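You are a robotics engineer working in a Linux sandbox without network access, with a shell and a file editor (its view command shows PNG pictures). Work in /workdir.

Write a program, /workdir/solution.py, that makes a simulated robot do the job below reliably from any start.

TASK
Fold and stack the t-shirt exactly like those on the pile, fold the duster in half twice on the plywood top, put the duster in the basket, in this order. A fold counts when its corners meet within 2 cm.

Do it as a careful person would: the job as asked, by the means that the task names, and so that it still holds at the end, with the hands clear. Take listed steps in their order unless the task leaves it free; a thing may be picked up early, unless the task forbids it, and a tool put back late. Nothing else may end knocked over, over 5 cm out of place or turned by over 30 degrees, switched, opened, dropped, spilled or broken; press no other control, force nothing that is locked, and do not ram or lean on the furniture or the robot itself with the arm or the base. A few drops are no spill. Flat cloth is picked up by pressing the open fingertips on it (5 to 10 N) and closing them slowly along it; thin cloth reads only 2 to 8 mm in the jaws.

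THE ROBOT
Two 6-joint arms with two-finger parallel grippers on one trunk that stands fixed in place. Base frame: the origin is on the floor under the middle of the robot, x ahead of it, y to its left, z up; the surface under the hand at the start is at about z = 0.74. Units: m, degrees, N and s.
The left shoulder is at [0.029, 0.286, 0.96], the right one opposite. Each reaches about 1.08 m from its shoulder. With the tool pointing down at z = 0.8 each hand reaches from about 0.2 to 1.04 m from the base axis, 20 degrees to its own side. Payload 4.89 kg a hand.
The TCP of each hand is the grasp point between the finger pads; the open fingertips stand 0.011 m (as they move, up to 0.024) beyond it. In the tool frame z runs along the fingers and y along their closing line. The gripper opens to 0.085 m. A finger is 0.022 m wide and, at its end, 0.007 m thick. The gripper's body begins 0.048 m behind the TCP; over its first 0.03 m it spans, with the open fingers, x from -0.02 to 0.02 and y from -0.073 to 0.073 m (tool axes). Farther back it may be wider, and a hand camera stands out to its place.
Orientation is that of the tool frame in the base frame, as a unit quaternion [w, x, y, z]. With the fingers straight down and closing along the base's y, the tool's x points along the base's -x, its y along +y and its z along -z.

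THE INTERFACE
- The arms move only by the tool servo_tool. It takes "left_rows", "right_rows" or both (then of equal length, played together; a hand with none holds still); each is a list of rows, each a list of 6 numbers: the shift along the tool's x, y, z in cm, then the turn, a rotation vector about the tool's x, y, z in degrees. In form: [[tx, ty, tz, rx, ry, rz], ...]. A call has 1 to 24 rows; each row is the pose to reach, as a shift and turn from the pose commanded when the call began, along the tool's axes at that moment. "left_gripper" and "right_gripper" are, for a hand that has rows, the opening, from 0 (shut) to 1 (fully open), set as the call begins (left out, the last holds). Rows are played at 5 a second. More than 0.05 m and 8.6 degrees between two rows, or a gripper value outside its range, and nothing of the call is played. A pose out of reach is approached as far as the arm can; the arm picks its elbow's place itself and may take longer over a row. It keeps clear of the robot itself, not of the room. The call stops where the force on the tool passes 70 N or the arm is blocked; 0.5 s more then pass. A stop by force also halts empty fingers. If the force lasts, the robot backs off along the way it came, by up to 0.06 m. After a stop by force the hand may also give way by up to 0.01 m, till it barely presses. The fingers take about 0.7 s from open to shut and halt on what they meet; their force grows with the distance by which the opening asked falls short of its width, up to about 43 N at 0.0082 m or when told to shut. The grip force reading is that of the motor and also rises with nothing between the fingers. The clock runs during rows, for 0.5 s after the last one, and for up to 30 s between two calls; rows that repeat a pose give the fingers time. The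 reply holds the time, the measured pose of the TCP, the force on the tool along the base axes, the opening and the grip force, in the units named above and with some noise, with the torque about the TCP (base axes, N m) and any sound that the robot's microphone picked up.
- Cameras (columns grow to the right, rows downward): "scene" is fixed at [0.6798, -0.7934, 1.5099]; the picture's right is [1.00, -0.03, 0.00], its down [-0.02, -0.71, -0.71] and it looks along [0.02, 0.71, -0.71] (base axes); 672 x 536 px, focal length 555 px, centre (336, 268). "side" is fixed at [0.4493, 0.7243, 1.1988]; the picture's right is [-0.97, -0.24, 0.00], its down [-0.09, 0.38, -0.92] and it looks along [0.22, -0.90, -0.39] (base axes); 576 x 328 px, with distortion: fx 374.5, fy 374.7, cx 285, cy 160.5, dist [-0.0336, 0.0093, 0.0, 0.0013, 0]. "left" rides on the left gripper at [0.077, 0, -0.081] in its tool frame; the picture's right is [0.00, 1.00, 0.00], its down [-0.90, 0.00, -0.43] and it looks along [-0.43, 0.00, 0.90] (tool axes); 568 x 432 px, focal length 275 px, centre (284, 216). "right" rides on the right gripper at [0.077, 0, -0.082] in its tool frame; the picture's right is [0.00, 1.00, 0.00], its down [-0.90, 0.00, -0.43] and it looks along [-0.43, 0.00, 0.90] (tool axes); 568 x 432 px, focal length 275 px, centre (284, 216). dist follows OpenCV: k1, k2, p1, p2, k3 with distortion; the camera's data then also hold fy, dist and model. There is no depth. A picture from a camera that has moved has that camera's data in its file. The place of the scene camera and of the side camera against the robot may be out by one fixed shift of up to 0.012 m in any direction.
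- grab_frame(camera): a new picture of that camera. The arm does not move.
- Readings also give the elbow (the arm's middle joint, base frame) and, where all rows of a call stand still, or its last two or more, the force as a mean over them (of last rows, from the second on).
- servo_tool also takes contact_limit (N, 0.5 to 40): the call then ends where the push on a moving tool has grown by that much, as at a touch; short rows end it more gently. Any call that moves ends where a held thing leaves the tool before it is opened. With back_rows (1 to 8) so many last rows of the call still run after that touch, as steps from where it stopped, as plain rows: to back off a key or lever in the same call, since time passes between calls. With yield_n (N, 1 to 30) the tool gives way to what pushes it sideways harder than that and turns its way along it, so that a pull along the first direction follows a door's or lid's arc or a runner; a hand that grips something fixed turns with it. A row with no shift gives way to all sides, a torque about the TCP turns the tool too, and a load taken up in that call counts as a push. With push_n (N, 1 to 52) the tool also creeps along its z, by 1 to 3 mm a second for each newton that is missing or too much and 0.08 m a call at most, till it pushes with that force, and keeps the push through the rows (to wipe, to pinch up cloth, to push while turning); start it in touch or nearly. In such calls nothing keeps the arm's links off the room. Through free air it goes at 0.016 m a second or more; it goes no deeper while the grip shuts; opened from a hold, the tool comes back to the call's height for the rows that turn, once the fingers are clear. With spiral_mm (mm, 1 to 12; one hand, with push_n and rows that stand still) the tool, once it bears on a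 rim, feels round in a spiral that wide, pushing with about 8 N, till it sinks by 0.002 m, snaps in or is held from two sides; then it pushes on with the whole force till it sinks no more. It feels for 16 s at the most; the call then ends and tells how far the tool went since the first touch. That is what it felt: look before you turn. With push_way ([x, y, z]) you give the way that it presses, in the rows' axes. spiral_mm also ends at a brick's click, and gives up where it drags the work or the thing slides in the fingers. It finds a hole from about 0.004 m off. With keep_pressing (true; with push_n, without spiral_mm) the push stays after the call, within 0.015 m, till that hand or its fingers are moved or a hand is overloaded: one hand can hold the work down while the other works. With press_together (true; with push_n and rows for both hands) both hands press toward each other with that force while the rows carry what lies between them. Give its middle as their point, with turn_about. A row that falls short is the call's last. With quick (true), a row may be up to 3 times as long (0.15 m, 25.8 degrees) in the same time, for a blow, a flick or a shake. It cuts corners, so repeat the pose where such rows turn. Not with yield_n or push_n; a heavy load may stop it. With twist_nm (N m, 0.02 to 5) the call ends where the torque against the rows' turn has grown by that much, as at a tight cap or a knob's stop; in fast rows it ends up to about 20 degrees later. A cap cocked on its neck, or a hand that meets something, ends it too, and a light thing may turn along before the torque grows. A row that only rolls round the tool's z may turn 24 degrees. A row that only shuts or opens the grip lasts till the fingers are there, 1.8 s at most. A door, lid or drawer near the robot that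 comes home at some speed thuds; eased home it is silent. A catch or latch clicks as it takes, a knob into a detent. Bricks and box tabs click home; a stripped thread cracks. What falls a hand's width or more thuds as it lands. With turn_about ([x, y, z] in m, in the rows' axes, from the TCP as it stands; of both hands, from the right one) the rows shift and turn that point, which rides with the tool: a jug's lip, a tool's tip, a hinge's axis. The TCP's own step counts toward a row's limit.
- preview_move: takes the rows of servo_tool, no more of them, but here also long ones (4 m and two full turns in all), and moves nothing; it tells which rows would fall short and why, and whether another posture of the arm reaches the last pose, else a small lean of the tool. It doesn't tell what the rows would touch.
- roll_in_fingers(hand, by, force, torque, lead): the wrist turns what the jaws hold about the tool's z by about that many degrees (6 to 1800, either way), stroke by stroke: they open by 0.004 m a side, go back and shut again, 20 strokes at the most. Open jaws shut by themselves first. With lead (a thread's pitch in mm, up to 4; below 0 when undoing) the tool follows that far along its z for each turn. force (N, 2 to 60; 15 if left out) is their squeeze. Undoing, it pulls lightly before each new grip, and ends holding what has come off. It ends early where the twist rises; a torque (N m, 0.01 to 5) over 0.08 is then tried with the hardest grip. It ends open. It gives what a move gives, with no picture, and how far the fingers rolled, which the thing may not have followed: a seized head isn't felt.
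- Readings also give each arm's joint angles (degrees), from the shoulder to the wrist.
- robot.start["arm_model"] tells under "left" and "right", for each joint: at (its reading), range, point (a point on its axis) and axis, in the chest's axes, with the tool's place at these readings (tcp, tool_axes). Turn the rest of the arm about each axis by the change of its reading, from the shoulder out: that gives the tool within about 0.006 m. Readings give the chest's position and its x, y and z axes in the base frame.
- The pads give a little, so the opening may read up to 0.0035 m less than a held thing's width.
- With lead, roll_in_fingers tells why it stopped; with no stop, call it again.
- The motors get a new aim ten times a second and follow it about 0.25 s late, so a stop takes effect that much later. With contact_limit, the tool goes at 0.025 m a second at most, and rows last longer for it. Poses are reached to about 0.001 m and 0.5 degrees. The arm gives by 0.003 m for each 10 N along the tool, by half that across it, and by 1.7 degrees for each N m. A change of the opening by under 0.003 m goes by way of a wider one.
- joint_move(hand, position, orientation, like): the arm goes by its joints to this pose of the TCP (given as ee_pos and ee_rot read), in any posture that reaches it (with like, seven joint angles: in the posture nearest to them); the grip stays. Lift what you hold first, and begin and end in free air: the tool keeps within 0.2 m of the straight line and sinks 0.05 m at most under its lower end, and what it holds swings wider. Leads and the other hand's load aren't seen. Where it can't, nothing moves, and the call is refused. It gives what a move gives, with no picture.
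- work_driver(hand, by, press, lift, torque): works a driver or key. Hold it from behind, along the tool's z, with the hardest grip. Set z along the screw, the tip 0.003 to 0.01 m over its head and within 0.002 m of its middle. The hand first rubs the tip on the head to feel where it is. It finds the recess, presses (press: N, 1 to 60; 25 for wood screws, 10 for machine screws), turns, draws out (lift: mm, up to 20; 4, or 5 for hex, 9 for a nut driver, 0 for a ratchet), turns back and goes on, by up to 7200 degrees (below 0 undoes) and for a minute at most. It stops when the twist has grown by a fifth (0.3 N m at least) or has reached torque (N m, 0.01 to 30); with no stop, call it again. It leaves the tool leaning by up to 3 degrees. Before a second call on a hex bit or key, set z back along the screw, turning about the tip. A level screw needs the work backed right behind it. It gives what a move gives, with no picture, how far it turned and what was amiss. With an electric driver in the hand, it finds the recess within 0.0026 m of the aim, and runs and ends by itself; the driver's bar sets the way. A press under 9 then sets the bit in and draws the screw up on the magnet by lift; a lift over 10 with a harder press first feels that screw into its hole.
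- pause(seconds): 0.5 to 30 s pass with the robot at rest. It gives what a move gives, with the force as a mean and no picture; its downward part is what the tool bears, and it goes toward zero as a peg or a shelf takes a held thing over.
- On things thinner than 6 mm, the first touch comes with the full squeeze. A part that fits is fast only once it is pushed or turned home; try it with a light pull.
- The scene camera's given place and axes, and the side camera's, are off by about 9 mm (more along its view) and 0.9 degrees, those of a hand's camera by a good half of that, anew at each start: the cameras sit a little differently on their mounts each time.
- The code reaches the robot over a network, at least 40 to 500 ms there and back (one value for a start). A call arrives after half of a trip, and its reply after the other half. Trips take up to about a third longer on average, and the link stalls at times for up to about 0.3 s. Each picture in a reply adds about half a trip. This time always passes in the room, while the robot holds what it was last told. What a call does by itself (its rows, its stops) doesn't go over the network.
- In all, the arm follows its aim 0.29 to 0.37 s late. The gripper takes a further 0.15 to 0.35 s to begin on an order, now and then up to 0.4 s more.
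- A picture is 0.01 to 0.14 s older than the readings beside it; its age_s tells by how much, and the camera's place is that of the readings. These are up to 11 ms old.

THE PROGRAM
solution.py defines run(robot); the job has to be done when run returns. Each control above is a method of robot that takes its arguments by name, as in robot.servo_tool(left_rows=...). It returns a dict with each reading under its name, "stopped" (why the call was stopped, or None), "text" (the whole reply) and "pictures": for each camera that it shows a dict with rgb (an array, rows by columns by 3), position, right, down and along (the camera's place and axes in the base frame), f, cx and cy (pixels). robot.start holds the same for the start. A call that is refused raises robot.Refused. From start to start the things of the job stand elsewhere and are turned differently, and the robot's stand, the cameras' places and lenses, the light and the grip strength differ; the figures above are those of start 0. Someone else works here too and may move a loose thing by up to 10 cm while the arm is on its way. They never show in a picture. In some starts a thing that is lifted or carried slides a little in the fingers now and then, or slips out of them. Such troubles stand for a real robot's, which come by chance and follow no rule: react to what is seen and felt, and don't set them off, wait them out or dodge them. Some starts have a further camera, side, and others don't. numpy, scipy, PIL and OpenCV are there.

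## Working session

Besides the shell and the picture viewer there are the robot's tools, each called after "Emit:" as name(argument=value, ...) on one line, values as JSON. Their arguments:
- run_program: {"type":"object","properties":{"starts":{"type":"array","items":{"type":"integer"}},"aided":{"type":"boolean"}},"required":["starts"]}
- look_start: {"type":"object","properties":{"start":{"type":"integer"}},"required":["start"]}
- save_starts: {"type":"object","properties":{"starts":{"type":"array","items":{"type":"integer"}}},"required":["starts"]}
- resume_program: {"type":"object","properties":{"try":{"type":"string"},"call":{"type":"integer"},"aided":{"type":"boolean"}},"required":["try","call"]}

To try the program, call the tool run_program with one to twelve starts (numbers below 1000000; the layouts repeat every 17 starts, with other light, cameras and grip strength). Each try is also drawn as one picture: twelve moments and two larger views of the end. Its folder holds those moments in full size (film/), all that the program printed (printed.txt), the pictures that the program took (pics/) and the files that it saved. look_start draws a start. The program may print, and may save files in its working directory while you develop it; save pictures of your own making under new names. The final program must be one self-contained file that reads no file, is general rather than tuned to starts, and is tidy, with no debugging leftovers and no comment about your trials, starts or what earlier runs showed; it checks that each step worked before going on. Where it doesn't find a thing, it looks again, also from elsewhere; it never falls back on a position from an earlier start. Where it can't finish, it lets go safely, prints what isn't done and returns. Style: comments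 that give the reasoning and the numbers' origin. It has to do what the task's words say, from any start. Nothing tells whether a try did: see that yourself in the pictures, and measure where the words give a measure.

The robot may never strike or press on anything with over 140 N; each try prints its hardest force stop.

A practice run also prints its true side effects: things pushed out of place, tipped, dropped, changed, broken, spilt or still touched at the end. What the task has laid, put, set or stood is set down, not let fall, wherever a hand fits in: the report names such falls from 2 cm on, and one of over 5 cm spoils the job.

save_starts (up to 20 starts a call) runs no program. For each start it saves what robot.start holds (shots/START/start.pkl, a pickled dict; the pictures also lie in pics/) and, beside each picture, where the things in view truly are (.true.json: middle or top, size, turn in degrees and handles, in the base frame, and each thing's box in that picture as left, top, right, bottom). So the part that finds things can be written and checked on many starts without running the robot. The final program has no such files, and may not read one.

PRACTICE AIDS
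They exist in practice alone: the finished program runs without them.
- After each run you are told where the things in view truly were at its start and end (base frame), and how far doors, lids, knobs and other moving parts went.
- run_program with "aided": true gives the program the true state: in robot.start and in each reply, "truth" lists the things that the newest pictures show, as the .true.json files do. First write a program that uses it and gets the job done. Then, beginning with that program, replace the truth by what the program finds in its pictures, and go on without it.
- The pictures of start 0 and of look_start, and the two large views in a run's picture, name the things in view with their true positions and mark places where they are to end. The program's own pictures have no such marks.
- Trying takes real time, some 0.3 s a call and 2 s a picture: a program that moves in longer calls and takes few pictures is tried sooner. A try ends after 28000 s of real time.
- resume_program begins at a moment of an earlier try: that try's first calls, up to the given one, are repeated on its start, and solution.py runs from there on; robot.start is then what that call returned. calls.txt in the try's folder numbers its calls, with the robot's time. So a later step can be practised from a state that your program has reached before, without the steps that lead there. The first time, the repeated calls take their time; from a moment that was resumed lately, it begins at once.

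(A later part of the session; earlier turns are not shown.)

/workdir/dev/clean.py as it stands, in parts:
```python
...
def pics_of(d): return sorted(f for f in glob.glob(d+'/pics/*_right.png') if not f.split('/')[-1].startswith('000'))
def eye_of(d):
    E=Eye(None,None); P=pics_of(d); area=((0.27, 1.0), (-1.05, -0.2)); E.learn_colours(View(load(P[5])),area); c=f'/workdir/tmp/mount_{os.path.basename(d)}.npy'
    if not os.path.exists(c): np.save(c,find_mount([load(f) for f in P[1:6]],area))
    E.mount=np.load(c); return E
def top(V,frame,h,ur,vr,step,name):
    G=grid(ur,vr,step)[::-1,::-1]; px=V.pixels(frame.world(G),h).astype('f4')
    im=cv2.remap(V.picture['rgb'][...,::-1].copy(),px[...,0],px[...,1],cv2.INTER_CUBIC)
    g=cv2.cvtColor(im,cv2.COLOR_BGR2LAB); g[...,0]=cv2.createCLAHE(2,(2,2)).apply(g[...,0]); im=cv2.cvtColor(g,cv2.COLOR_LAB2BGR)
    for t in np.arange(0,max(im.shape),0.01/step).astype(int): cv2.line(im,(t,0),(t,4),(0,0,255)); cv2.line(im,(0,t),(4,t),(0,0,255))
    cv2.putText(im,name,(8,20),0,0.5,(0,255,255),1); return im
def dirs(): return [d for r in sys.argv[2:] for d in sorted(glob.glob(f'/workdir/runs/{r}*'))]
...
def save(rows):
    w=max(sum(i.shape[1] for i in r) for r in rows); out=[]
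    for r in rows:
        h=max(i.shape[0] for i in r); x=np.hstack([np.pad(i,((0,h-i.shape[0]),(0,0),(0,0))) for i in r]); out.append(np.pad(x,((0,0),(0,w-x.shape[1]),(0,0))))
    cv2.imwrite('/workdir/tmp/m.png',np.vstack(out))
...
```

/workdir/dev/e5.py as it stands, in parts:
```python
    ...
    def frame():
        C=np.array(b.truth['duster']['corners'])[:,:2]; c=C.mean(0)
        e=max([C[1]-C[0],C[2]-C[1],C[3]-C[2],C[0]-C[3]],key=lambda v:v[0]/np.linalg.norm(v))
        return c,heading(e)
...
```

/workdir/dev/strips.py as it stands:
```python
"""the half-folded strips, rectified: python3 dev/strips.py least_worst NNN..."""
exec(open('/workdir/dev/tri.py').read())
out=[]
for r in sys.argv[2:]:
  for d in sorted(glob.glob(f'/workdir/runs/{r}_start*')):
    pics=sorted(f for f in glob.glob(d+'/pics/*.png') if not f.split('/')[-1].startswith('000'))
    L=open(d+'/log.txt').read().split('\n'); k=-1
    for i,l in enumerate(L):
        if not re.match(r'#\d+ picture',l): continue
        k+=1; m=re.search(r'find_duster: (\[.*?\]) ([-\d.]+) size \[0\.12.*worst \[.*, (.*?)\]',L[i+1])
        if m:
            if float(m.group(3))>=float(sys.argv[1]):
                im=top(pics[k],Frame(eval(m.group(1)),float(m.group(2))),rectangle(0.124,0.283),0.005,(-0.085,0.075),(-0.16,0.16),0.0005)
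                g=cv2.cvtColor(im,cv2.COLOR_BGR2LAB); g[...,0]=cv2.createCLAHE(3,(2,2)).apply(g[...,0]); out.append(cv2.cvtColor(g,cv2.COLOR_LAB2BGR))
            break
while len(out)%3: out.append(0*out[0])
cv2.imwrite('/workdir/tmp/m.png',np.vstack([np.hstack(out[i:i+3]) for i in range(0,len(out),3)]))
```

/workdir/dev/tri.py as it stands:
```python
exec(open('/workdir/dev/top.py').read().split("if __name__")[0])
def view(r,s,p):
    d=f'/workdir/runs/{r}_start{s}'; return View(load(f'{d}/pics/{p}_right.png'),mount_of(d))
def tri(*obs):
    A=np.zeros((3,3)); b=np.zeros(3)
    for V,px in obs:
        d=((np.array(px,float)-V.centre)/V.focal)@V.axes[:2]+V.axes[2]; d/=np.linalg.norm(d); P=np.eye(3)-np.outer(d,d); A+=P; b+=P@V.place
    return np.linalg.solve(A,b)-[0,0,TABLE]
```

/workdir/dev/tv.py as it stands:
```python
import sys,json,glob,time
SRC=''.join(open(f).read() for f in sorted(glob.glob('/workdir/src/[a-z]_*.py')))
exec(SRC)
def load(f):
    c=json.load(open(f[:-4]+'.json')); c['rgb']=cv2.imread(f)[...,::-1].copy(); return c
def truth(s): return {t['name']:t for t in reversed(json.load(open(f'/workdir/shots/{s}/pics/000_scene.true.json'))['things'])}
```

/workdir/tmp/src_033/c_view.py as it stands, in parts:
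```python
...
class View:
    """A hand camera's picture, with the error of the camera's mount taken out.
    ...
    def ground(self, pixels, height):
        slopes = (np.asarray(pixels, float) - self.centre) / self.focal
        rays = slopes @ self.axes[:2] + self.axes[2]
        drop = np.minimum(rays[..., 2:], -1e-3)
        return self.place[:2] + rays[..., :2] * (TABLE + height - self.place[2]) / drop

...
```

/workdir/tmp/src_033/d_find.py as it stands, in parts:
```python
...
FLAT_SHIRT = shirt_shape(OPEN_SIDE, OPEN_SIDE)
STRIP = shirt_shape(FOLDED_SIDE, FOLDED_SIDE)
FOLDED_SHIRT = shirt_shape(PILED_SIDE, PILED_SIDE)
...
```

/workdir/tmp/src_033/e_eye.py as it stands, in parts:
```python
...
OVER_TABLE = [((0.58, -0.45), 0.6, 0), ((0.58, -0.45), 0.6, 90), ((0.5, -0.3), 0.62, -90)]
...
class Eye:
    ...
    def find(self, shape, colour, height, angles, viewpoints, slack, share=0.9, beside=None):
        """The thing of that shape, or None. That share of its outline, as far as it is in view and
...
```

View /workdir/tmp/m.png

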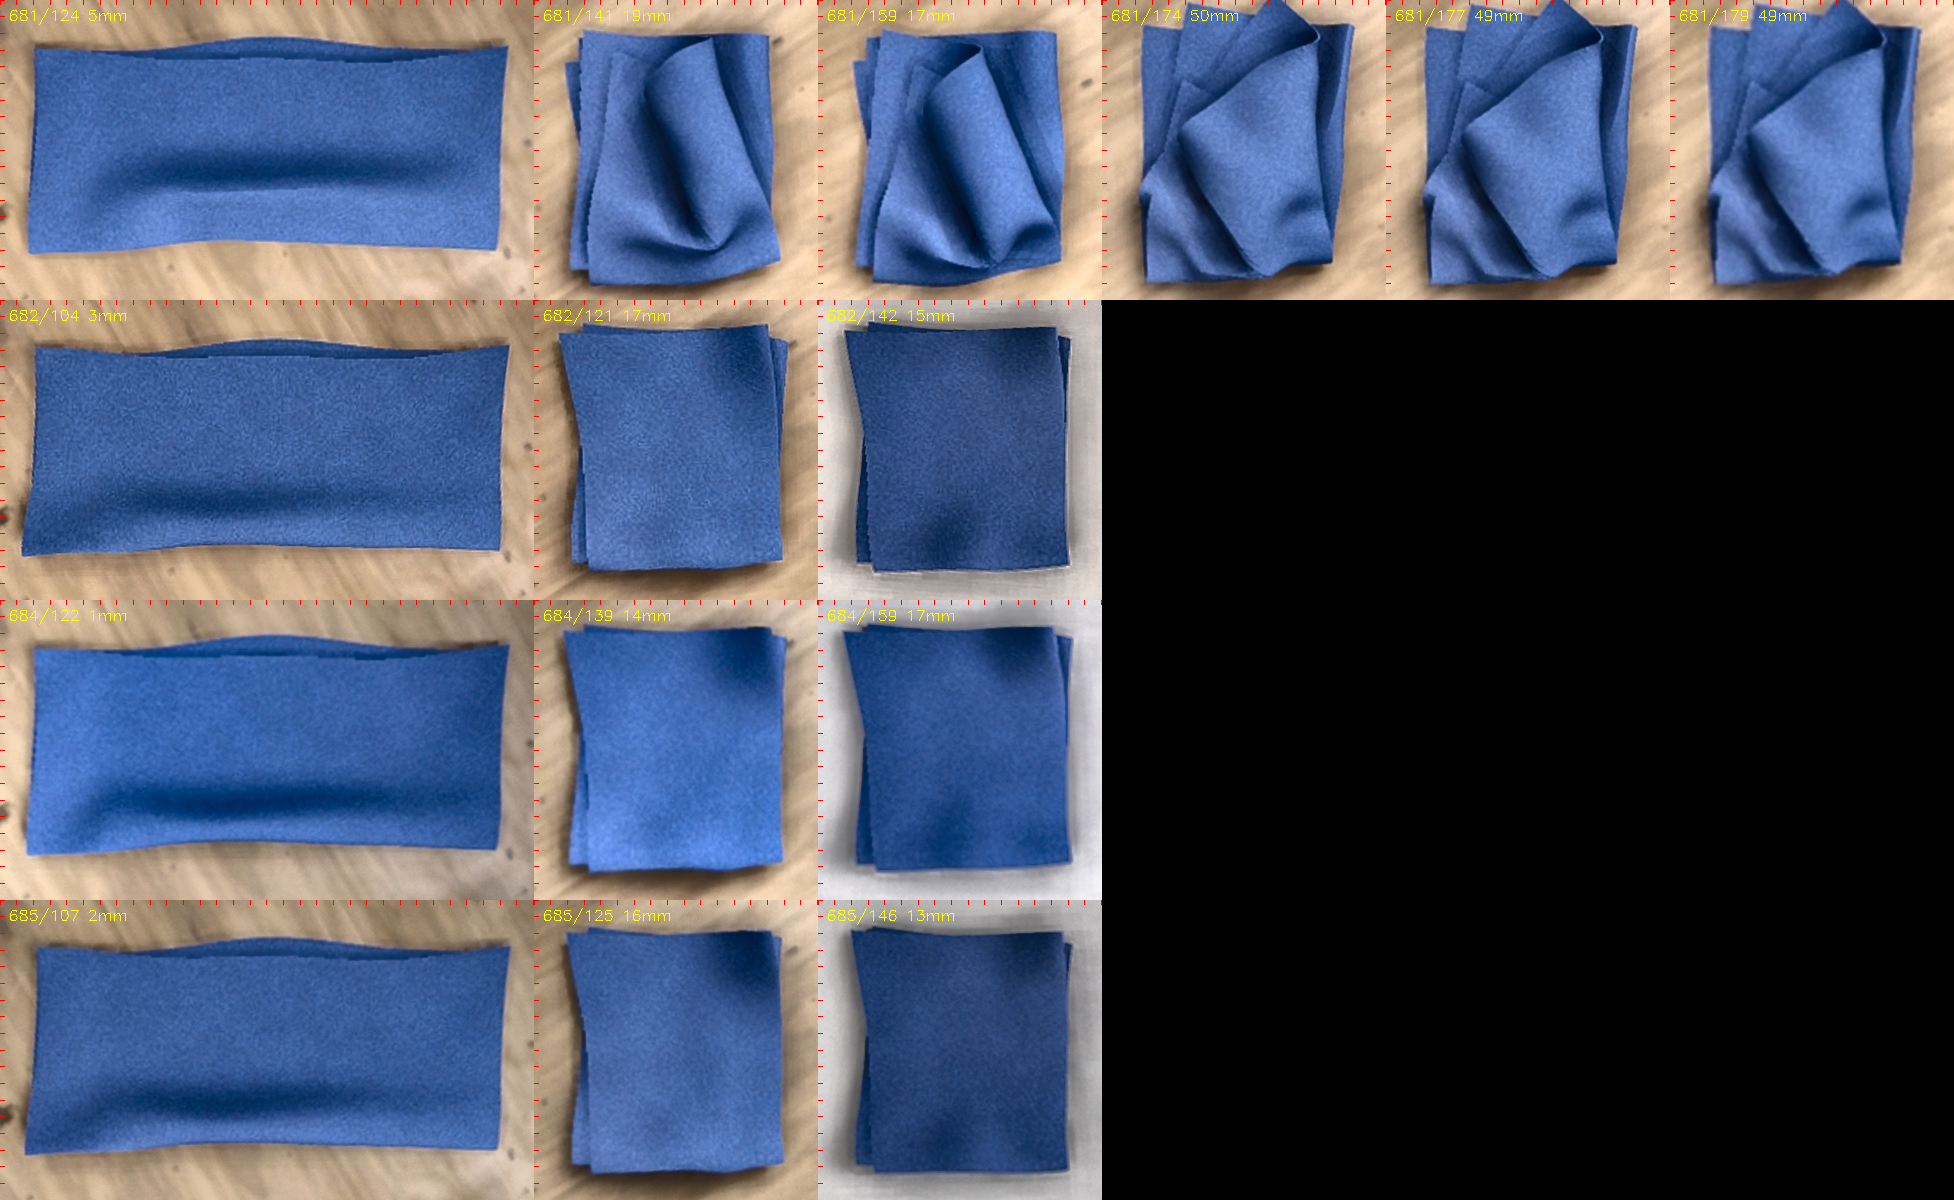

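```bash
cd /workdir; python3 dev/clean.py stack 033; cp tmp/m.png tmp/m2.png; cat > /tmp/s.py <<'E'
import re
s=open('/workdir/dev/strips.py').read().replace('0.0005)','0.001)').replace('%3','%6').replace('i+3','i+6').replace('len(out),3','len(out),6')
exec(s)
E
python3 /tmp/s.py 0 025 026 027 028 029 030 032
```

```text
(no output)
```

View /workdir/tmp/m.png

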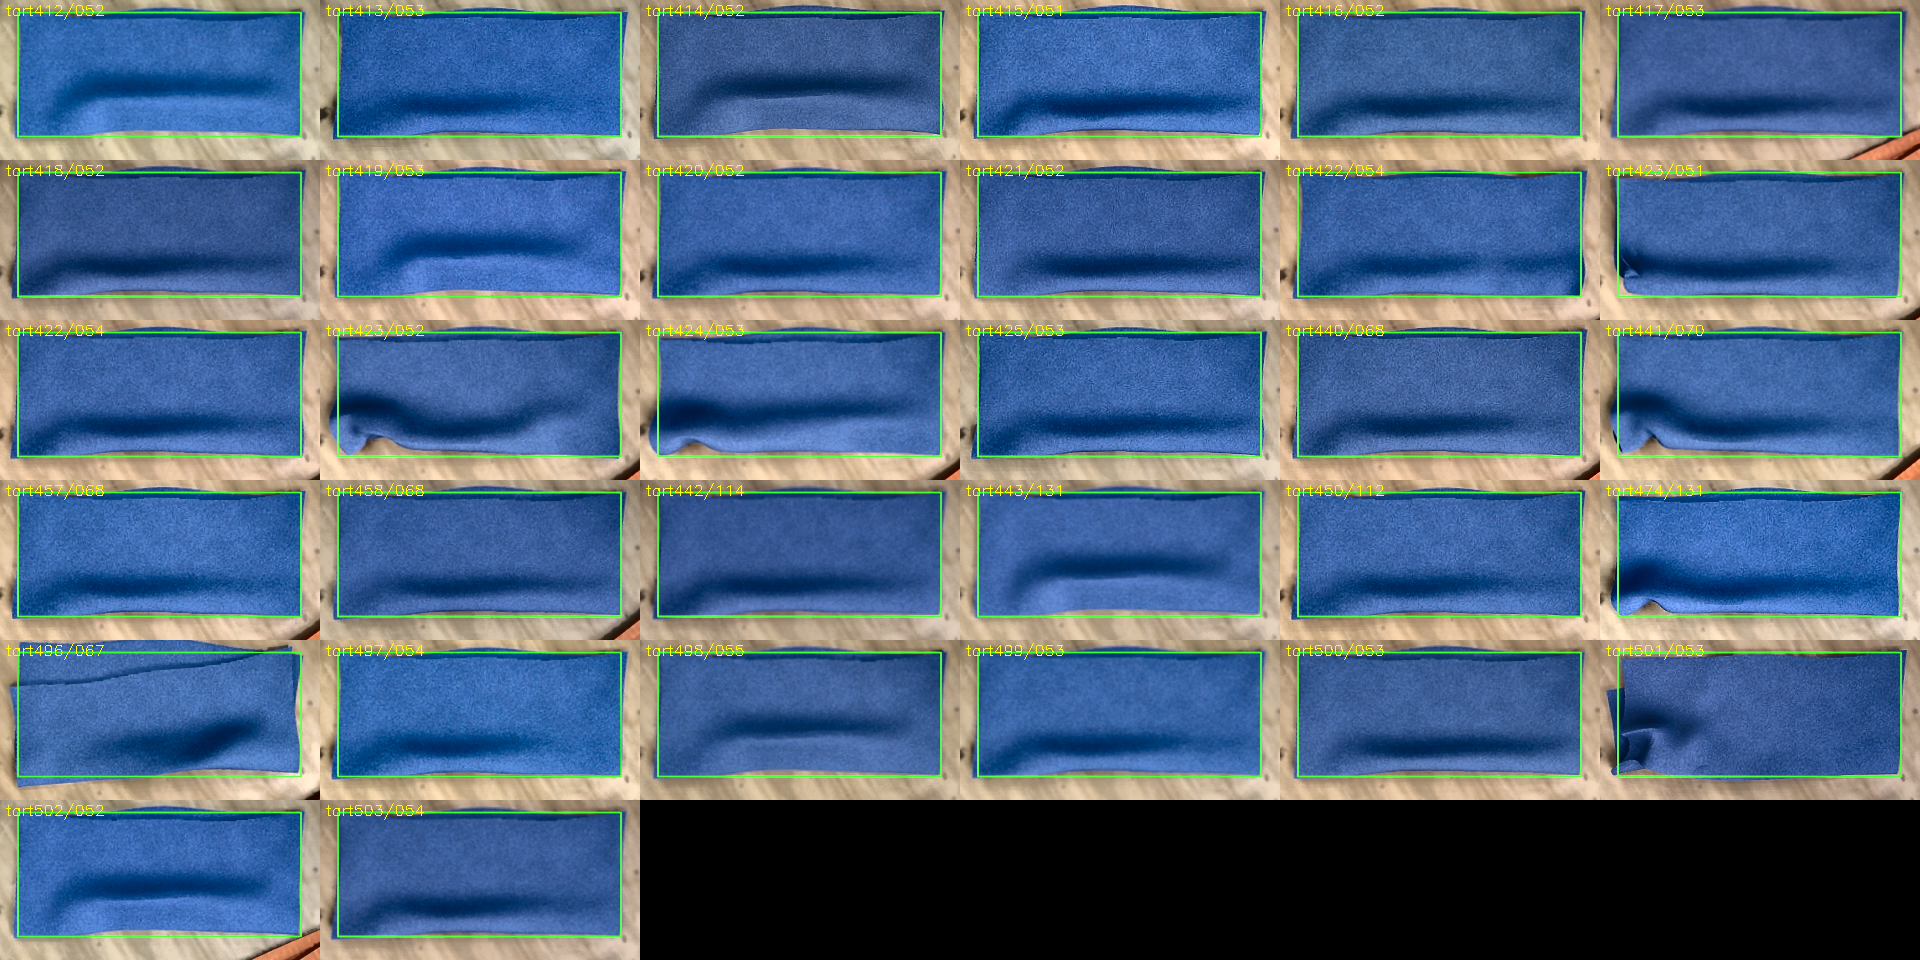

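View /workdir/tmp/m2.png

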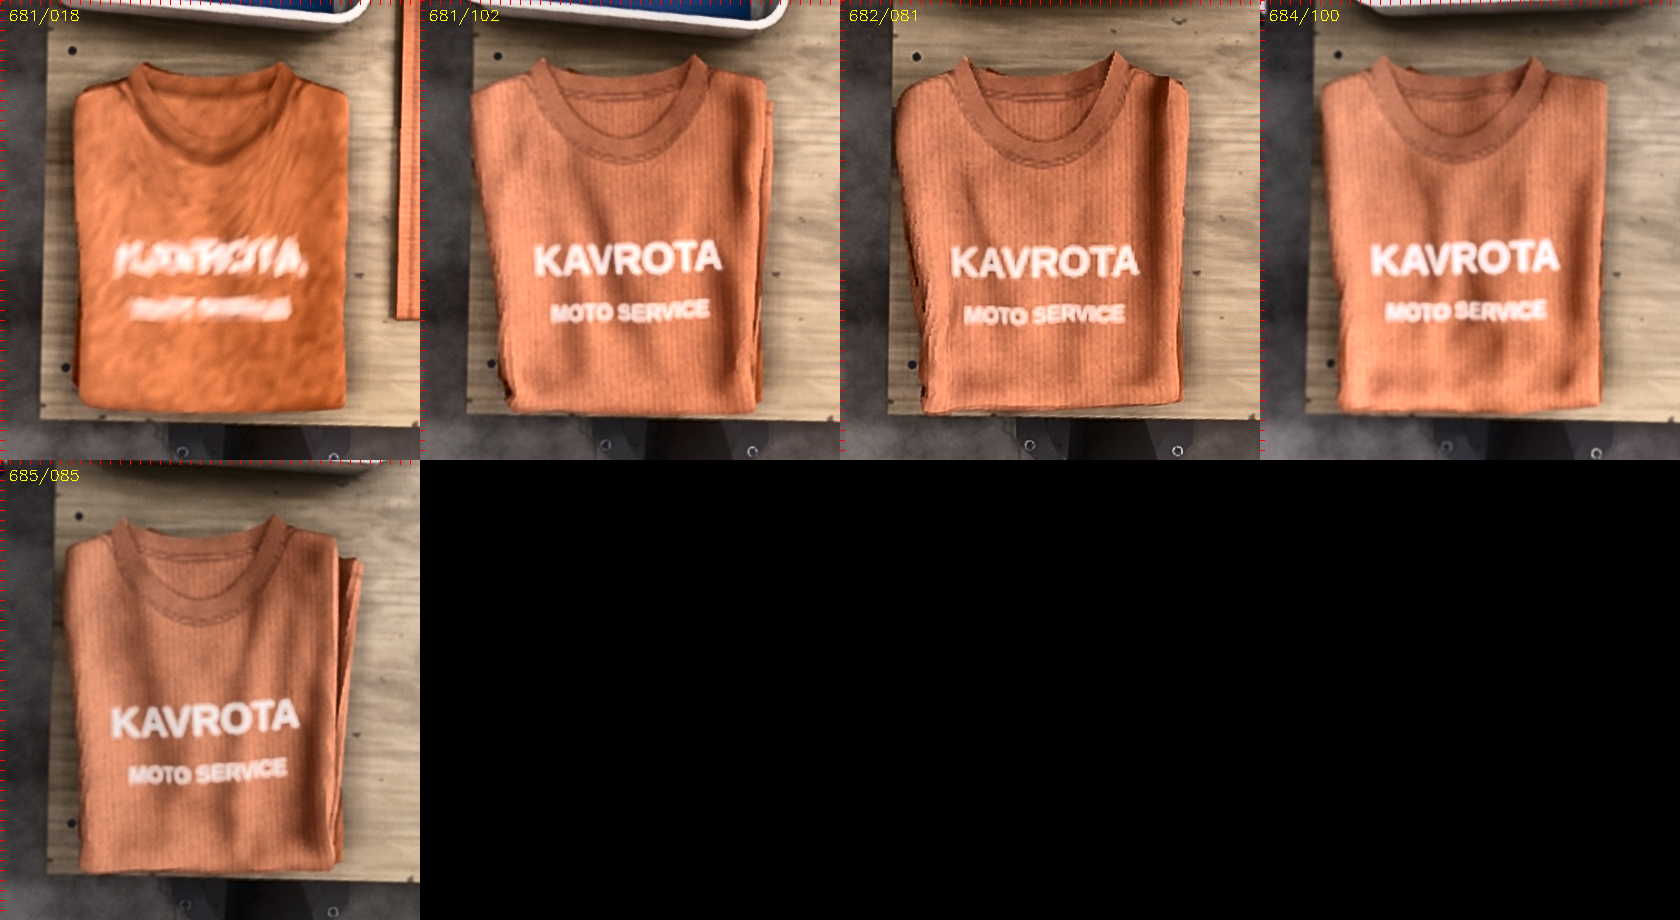

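```bash
cd /workdir; cat >> dev/clean.py <<'E'
if __name__=='__main__' and sys.argv[1]=='strip':
    out=[]
    for d in dirs():
        E=eye_of(d); got=None; E.views=lambda v:v; pile=None
        for f in pics_of(d)[6:]:
            V=View(load(f),E.mount); aim=V.ground(V.centre+[0,-V.focal*np.tan(np.radians(15.5))],0)
            if pile is None: pile=E.find(FOLDED_SHIRT,E.orange,0.02,range(-45,46,3),[V],0.025); continue
            if np.linalg.norm(aim-OVER_TABLE[0][0])>0.03 or V.place[2]<1.2: continue
            if got is None:
                S=E.find(FLAT_SHIRT,E.orange,0.003,range(-180,180,5),[V],0.02,beside=pile); ang=np.arange(-45,46,3)+(90 if S.frame.u[1]>0 else -90); got=0; continue
            S=E.find(STRIP,E.orange,0.003,ang,[V],0.02,beside=pile)
            if S: got=(f,V,S)
        f,V,S=got; im=top(V,S.frame,0.003,(-0.37,0.39),(-0.18,0.18),0.001,f"{d[-3:]}/{f.split('/')[-1][:3]} {S.frame.angle:.1f}")
        px=np.c_[(0.18-STRIP[:,1])/0.001,(0.39-STRIP[:,0])/0.001]-1; cv2.polylines(im,[np.round(px*16).astype('i4')],True,(0,255,0),1,cv2.LINE_AA,4); out.append(im)
    save([out[i:i+4] for i in range(0,len(out),4)])
E
python3 dev/clean.py strip 033 030; cp tmp/m.png tmp/m2.png; python3 dev/clean.py stack 030 021 020
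```

```text
(no output)
```

View /workdir/tmp/m2.png

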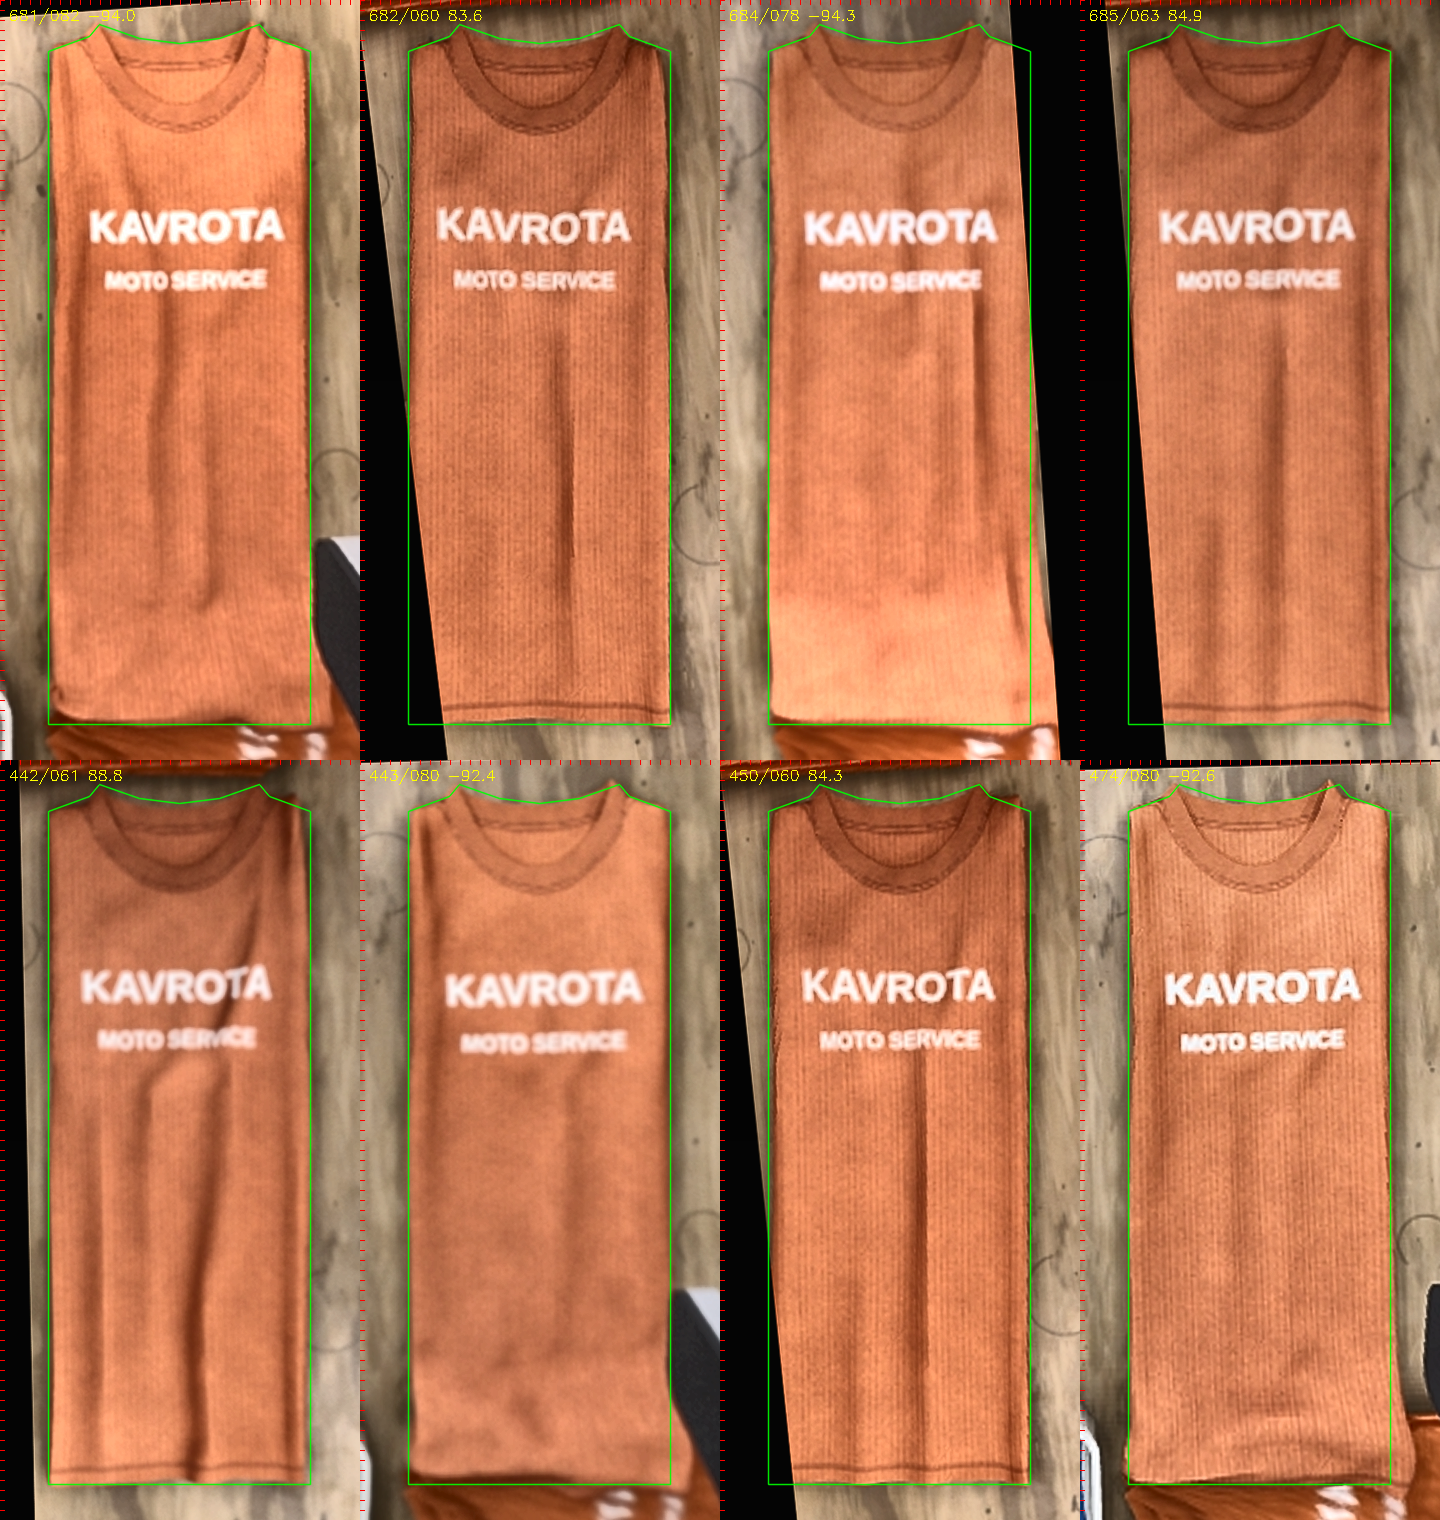

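View /workdir/tmp/m.png

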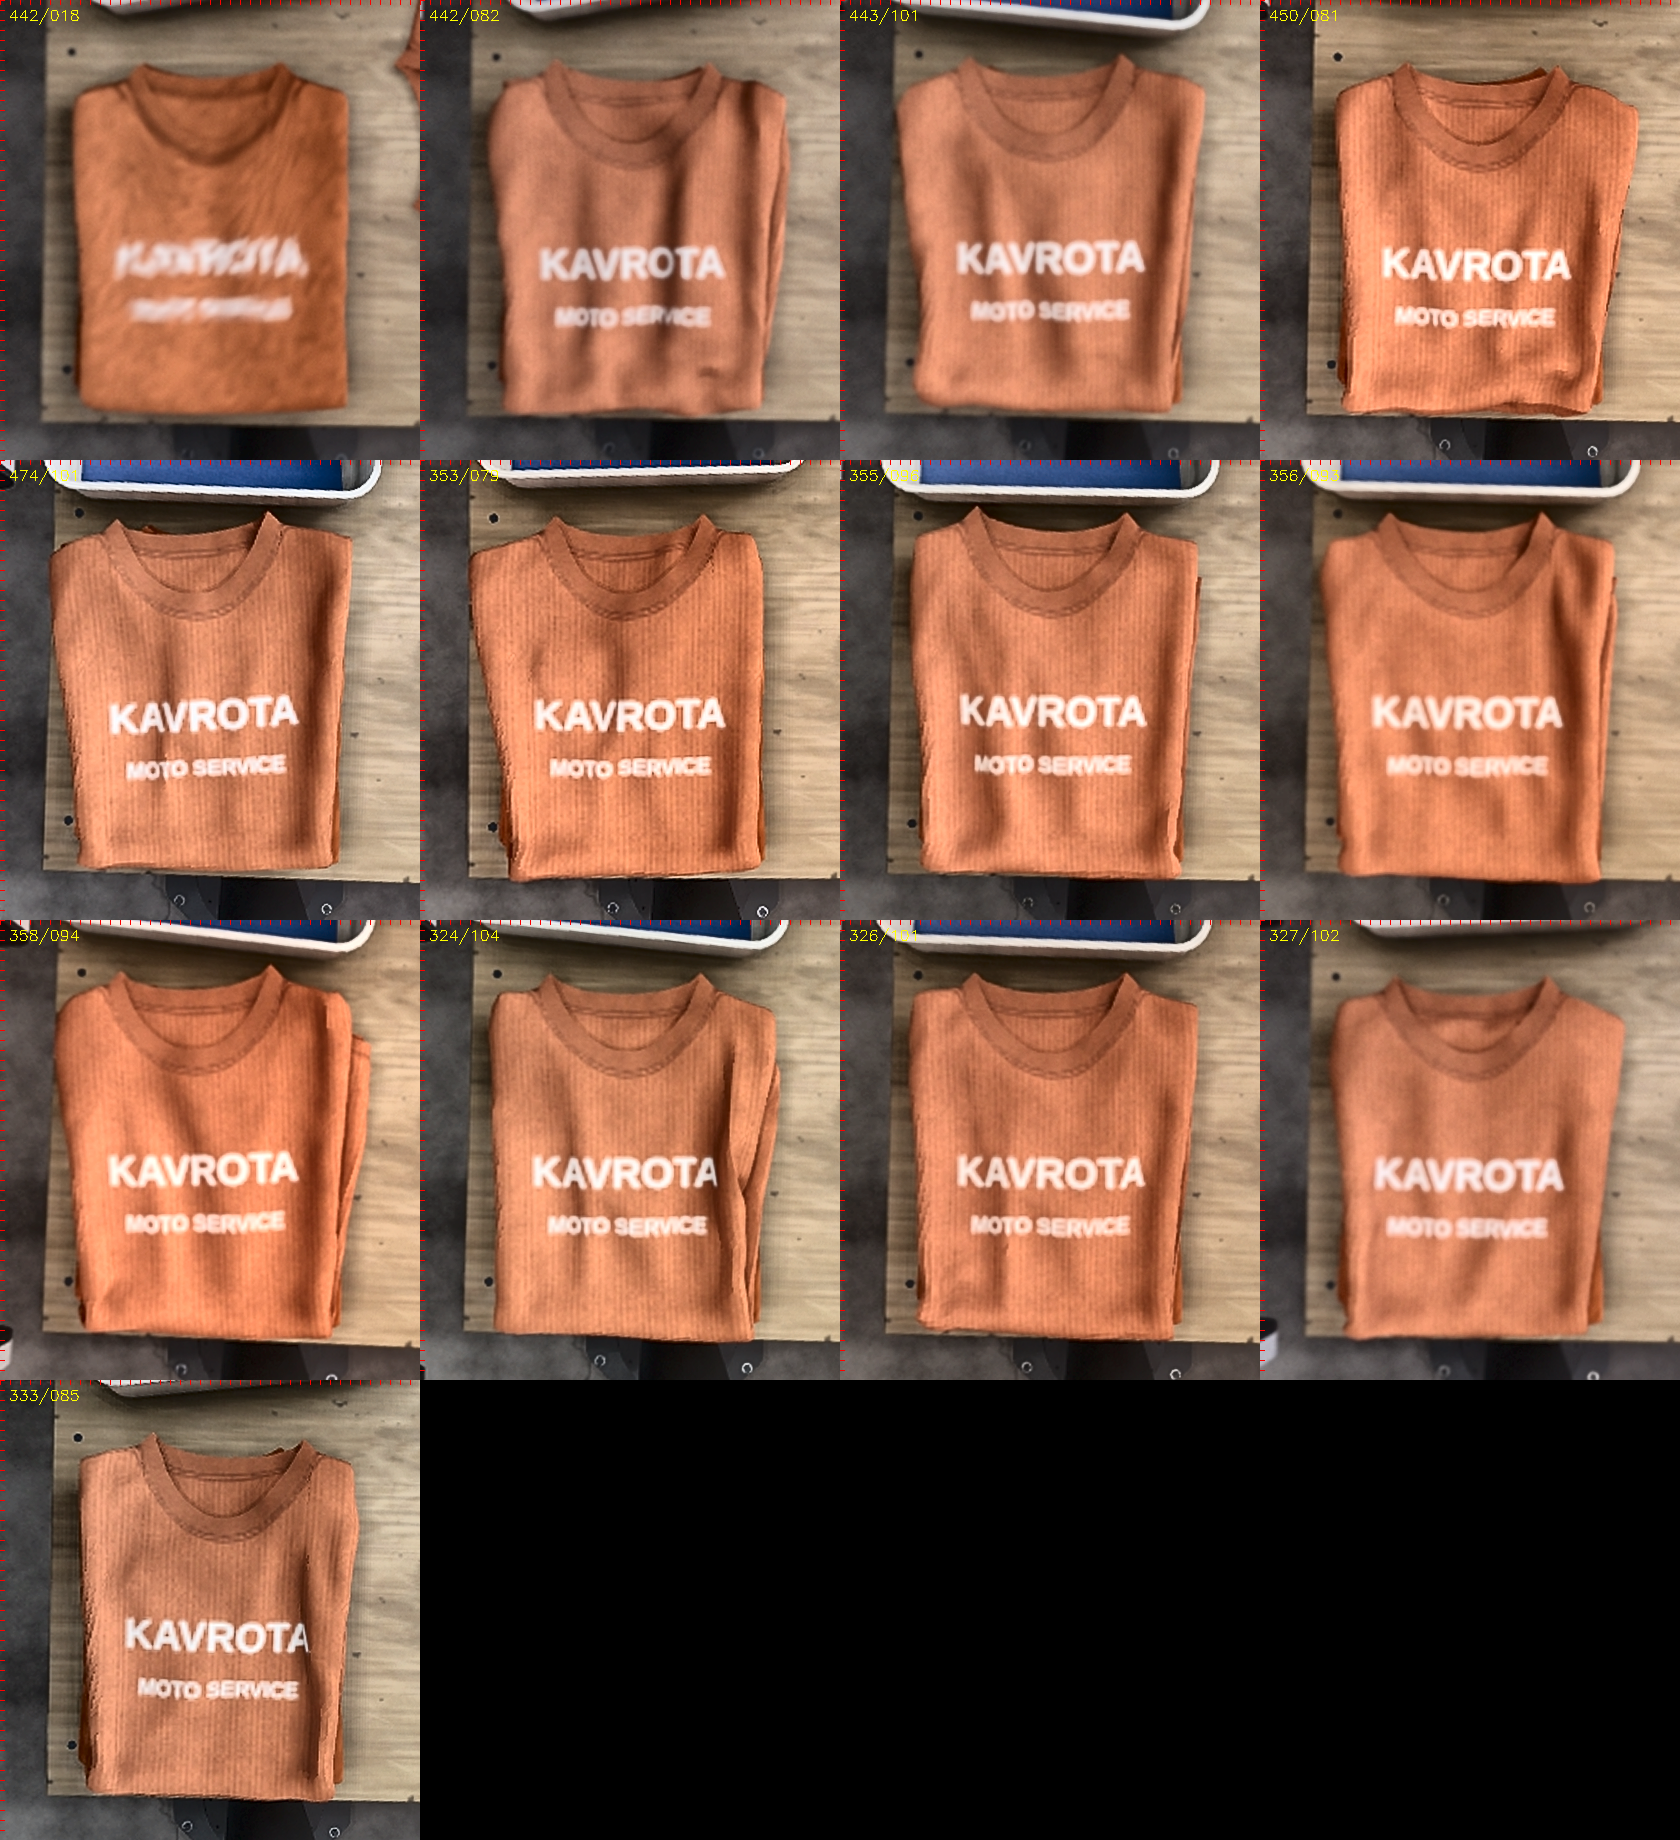

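```bash
cd /workdir
cat > solution.py <<'E'
import time, os
def run(robot):
    a=time.time()
    for _ in range(3): robot.pause(seconds=1)
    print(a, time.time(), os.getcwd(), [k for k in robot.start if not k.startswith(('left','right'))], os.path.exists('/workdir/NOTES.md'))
E
nproc; sed -n 38,66p runs/033_start685/calls.txt
```

```text
2
38 99.3 s servo_tool
39 101.5 s servo_tool
40 103.9 s servo_tool
41 108.2 s servo_tool
42 108.7 s grab_frame
43 113.4 s servo_tool
44 113.7 s grab_frame
45 118.4 s servo_tool
46 118.8 s grab_frame
47 122.9 s servo_tool
48 126.3 s servo_tool
49 126.7 s grab_frame
50 129.1 s servo_tool
51 130.9 s servo_tool
52 132.4 s servo_tool
53 135.2 s servo_tool
54 137.7 s servo_tool
55 139.8 s servo_tool
56 143.7 s servo_tool
57 148.1 s servo_tool
58 153.2 s servo_tool
59 155.5 s servo_tool
60 157.6 s servo_tool
61 161.4 s servo_tool
62 165.3 s servo_tool
63 165.7 s grab_frame
64 170.2 s servo_tool
65 170.6 s grab_frame
66 176.1 s servo_tool
```

Emit:
resume_program(try="033_start681", call=2)

```text
start 681: the program ran to its end; ended at 9 s after 3 calls; force stops 0; side effects: none; picture: runs/034_start681/film.png
truly, at the start (base frame, m): orange t-shirt middle [0.595, -0.475, 0.742]; duster middle [0.802, 0.1, 0.745]; plywood top top [0.63, -0.675, 0.74], turned -90.0 degrees; wash basket top [0.803, 0.099, 0.744], turned -94.0 degrees; folded orange t-shirt middle [0.434, 0.091, 0.769], turned -89.0 degrees; folded orange t-shirt middle [0.451, 0.096, 0.749], turned -91.0 degrees; basket middle [0.803, 0.099, 0.767], turned -94.0 degrees
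truly, at the end (base frame, m): orange t-shirt middle [0.595, -0.475, 0.742]; duster middle [0.802, 0.1, 0.745]; plywood top top [0.63, -0.675, 0.74], turned -90.0 degrees; wash basket top [0.803, 0.099, 0.744], turned -94.0 degrees; folded orange t-shirt middle [0.434, 0.091, 0.769], turned -89.0 degrees; folded orange t-shirt middle [0.451, 0.096, 0.749], turned -91.0 degrees
1797926412.2725704 1797926418.3510015 /workdir/runs/034_start681 ['stopped', 'text', 't', 'chest position', 'chest axes', 'taken', 'pictures', 'arm_model'] True
```

Emit:
resume_program(try="033_start685", call=2)

```text
start 685: the program ran to its end; ended at 9 s after 3 calls; force stops 0; side effects: none; picture: runs/035_start685/film.png
truly, at the start (base frame, m): orange t-shirt middle [0.594, -0.445, 0.742]; duster middle [0.826, 0.069, 0.745]; plywood top top [0.63, -0.675, 0.74], turned -90.0 degrees; wash basket top [0.827, 0.068, 0.744], turned -92.0 degrees; folded orange t-shirt middle [0.434, 0.091, 0.769], turned -89.0 degrees; folded orange t-shirt middle [0.451, 0.096, 0.749], turned -91.0 degrees; basket middle [0.827, 0.068, 0.767], turned -92.0 degrees
truly, at the end (base frame, m): orange t-shirt middle [0.594, -0.445, 0.742]; duster middle [0.826, 0.069, 0.745]; plywood top top [0.63, -0.675, 0.74], turned -90.0 degrees; wash basket top [0.827, 0.068, 0.744], turned -92.0 degrees; folded orange t-shirt middle [0.434, 0.091, 0.769], turned -89.0 degrees; folded orange t-shirt middle [0.451, 0.096, 0.749], turned -91.0 degrees
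1797926475.5146255 1797926481.5091648 /workdir/runs/035_start685 ['stopped', 'text', 't', 'chest position', 'chest axes', 'taken', 'pictures', 'arm_model'] True
```

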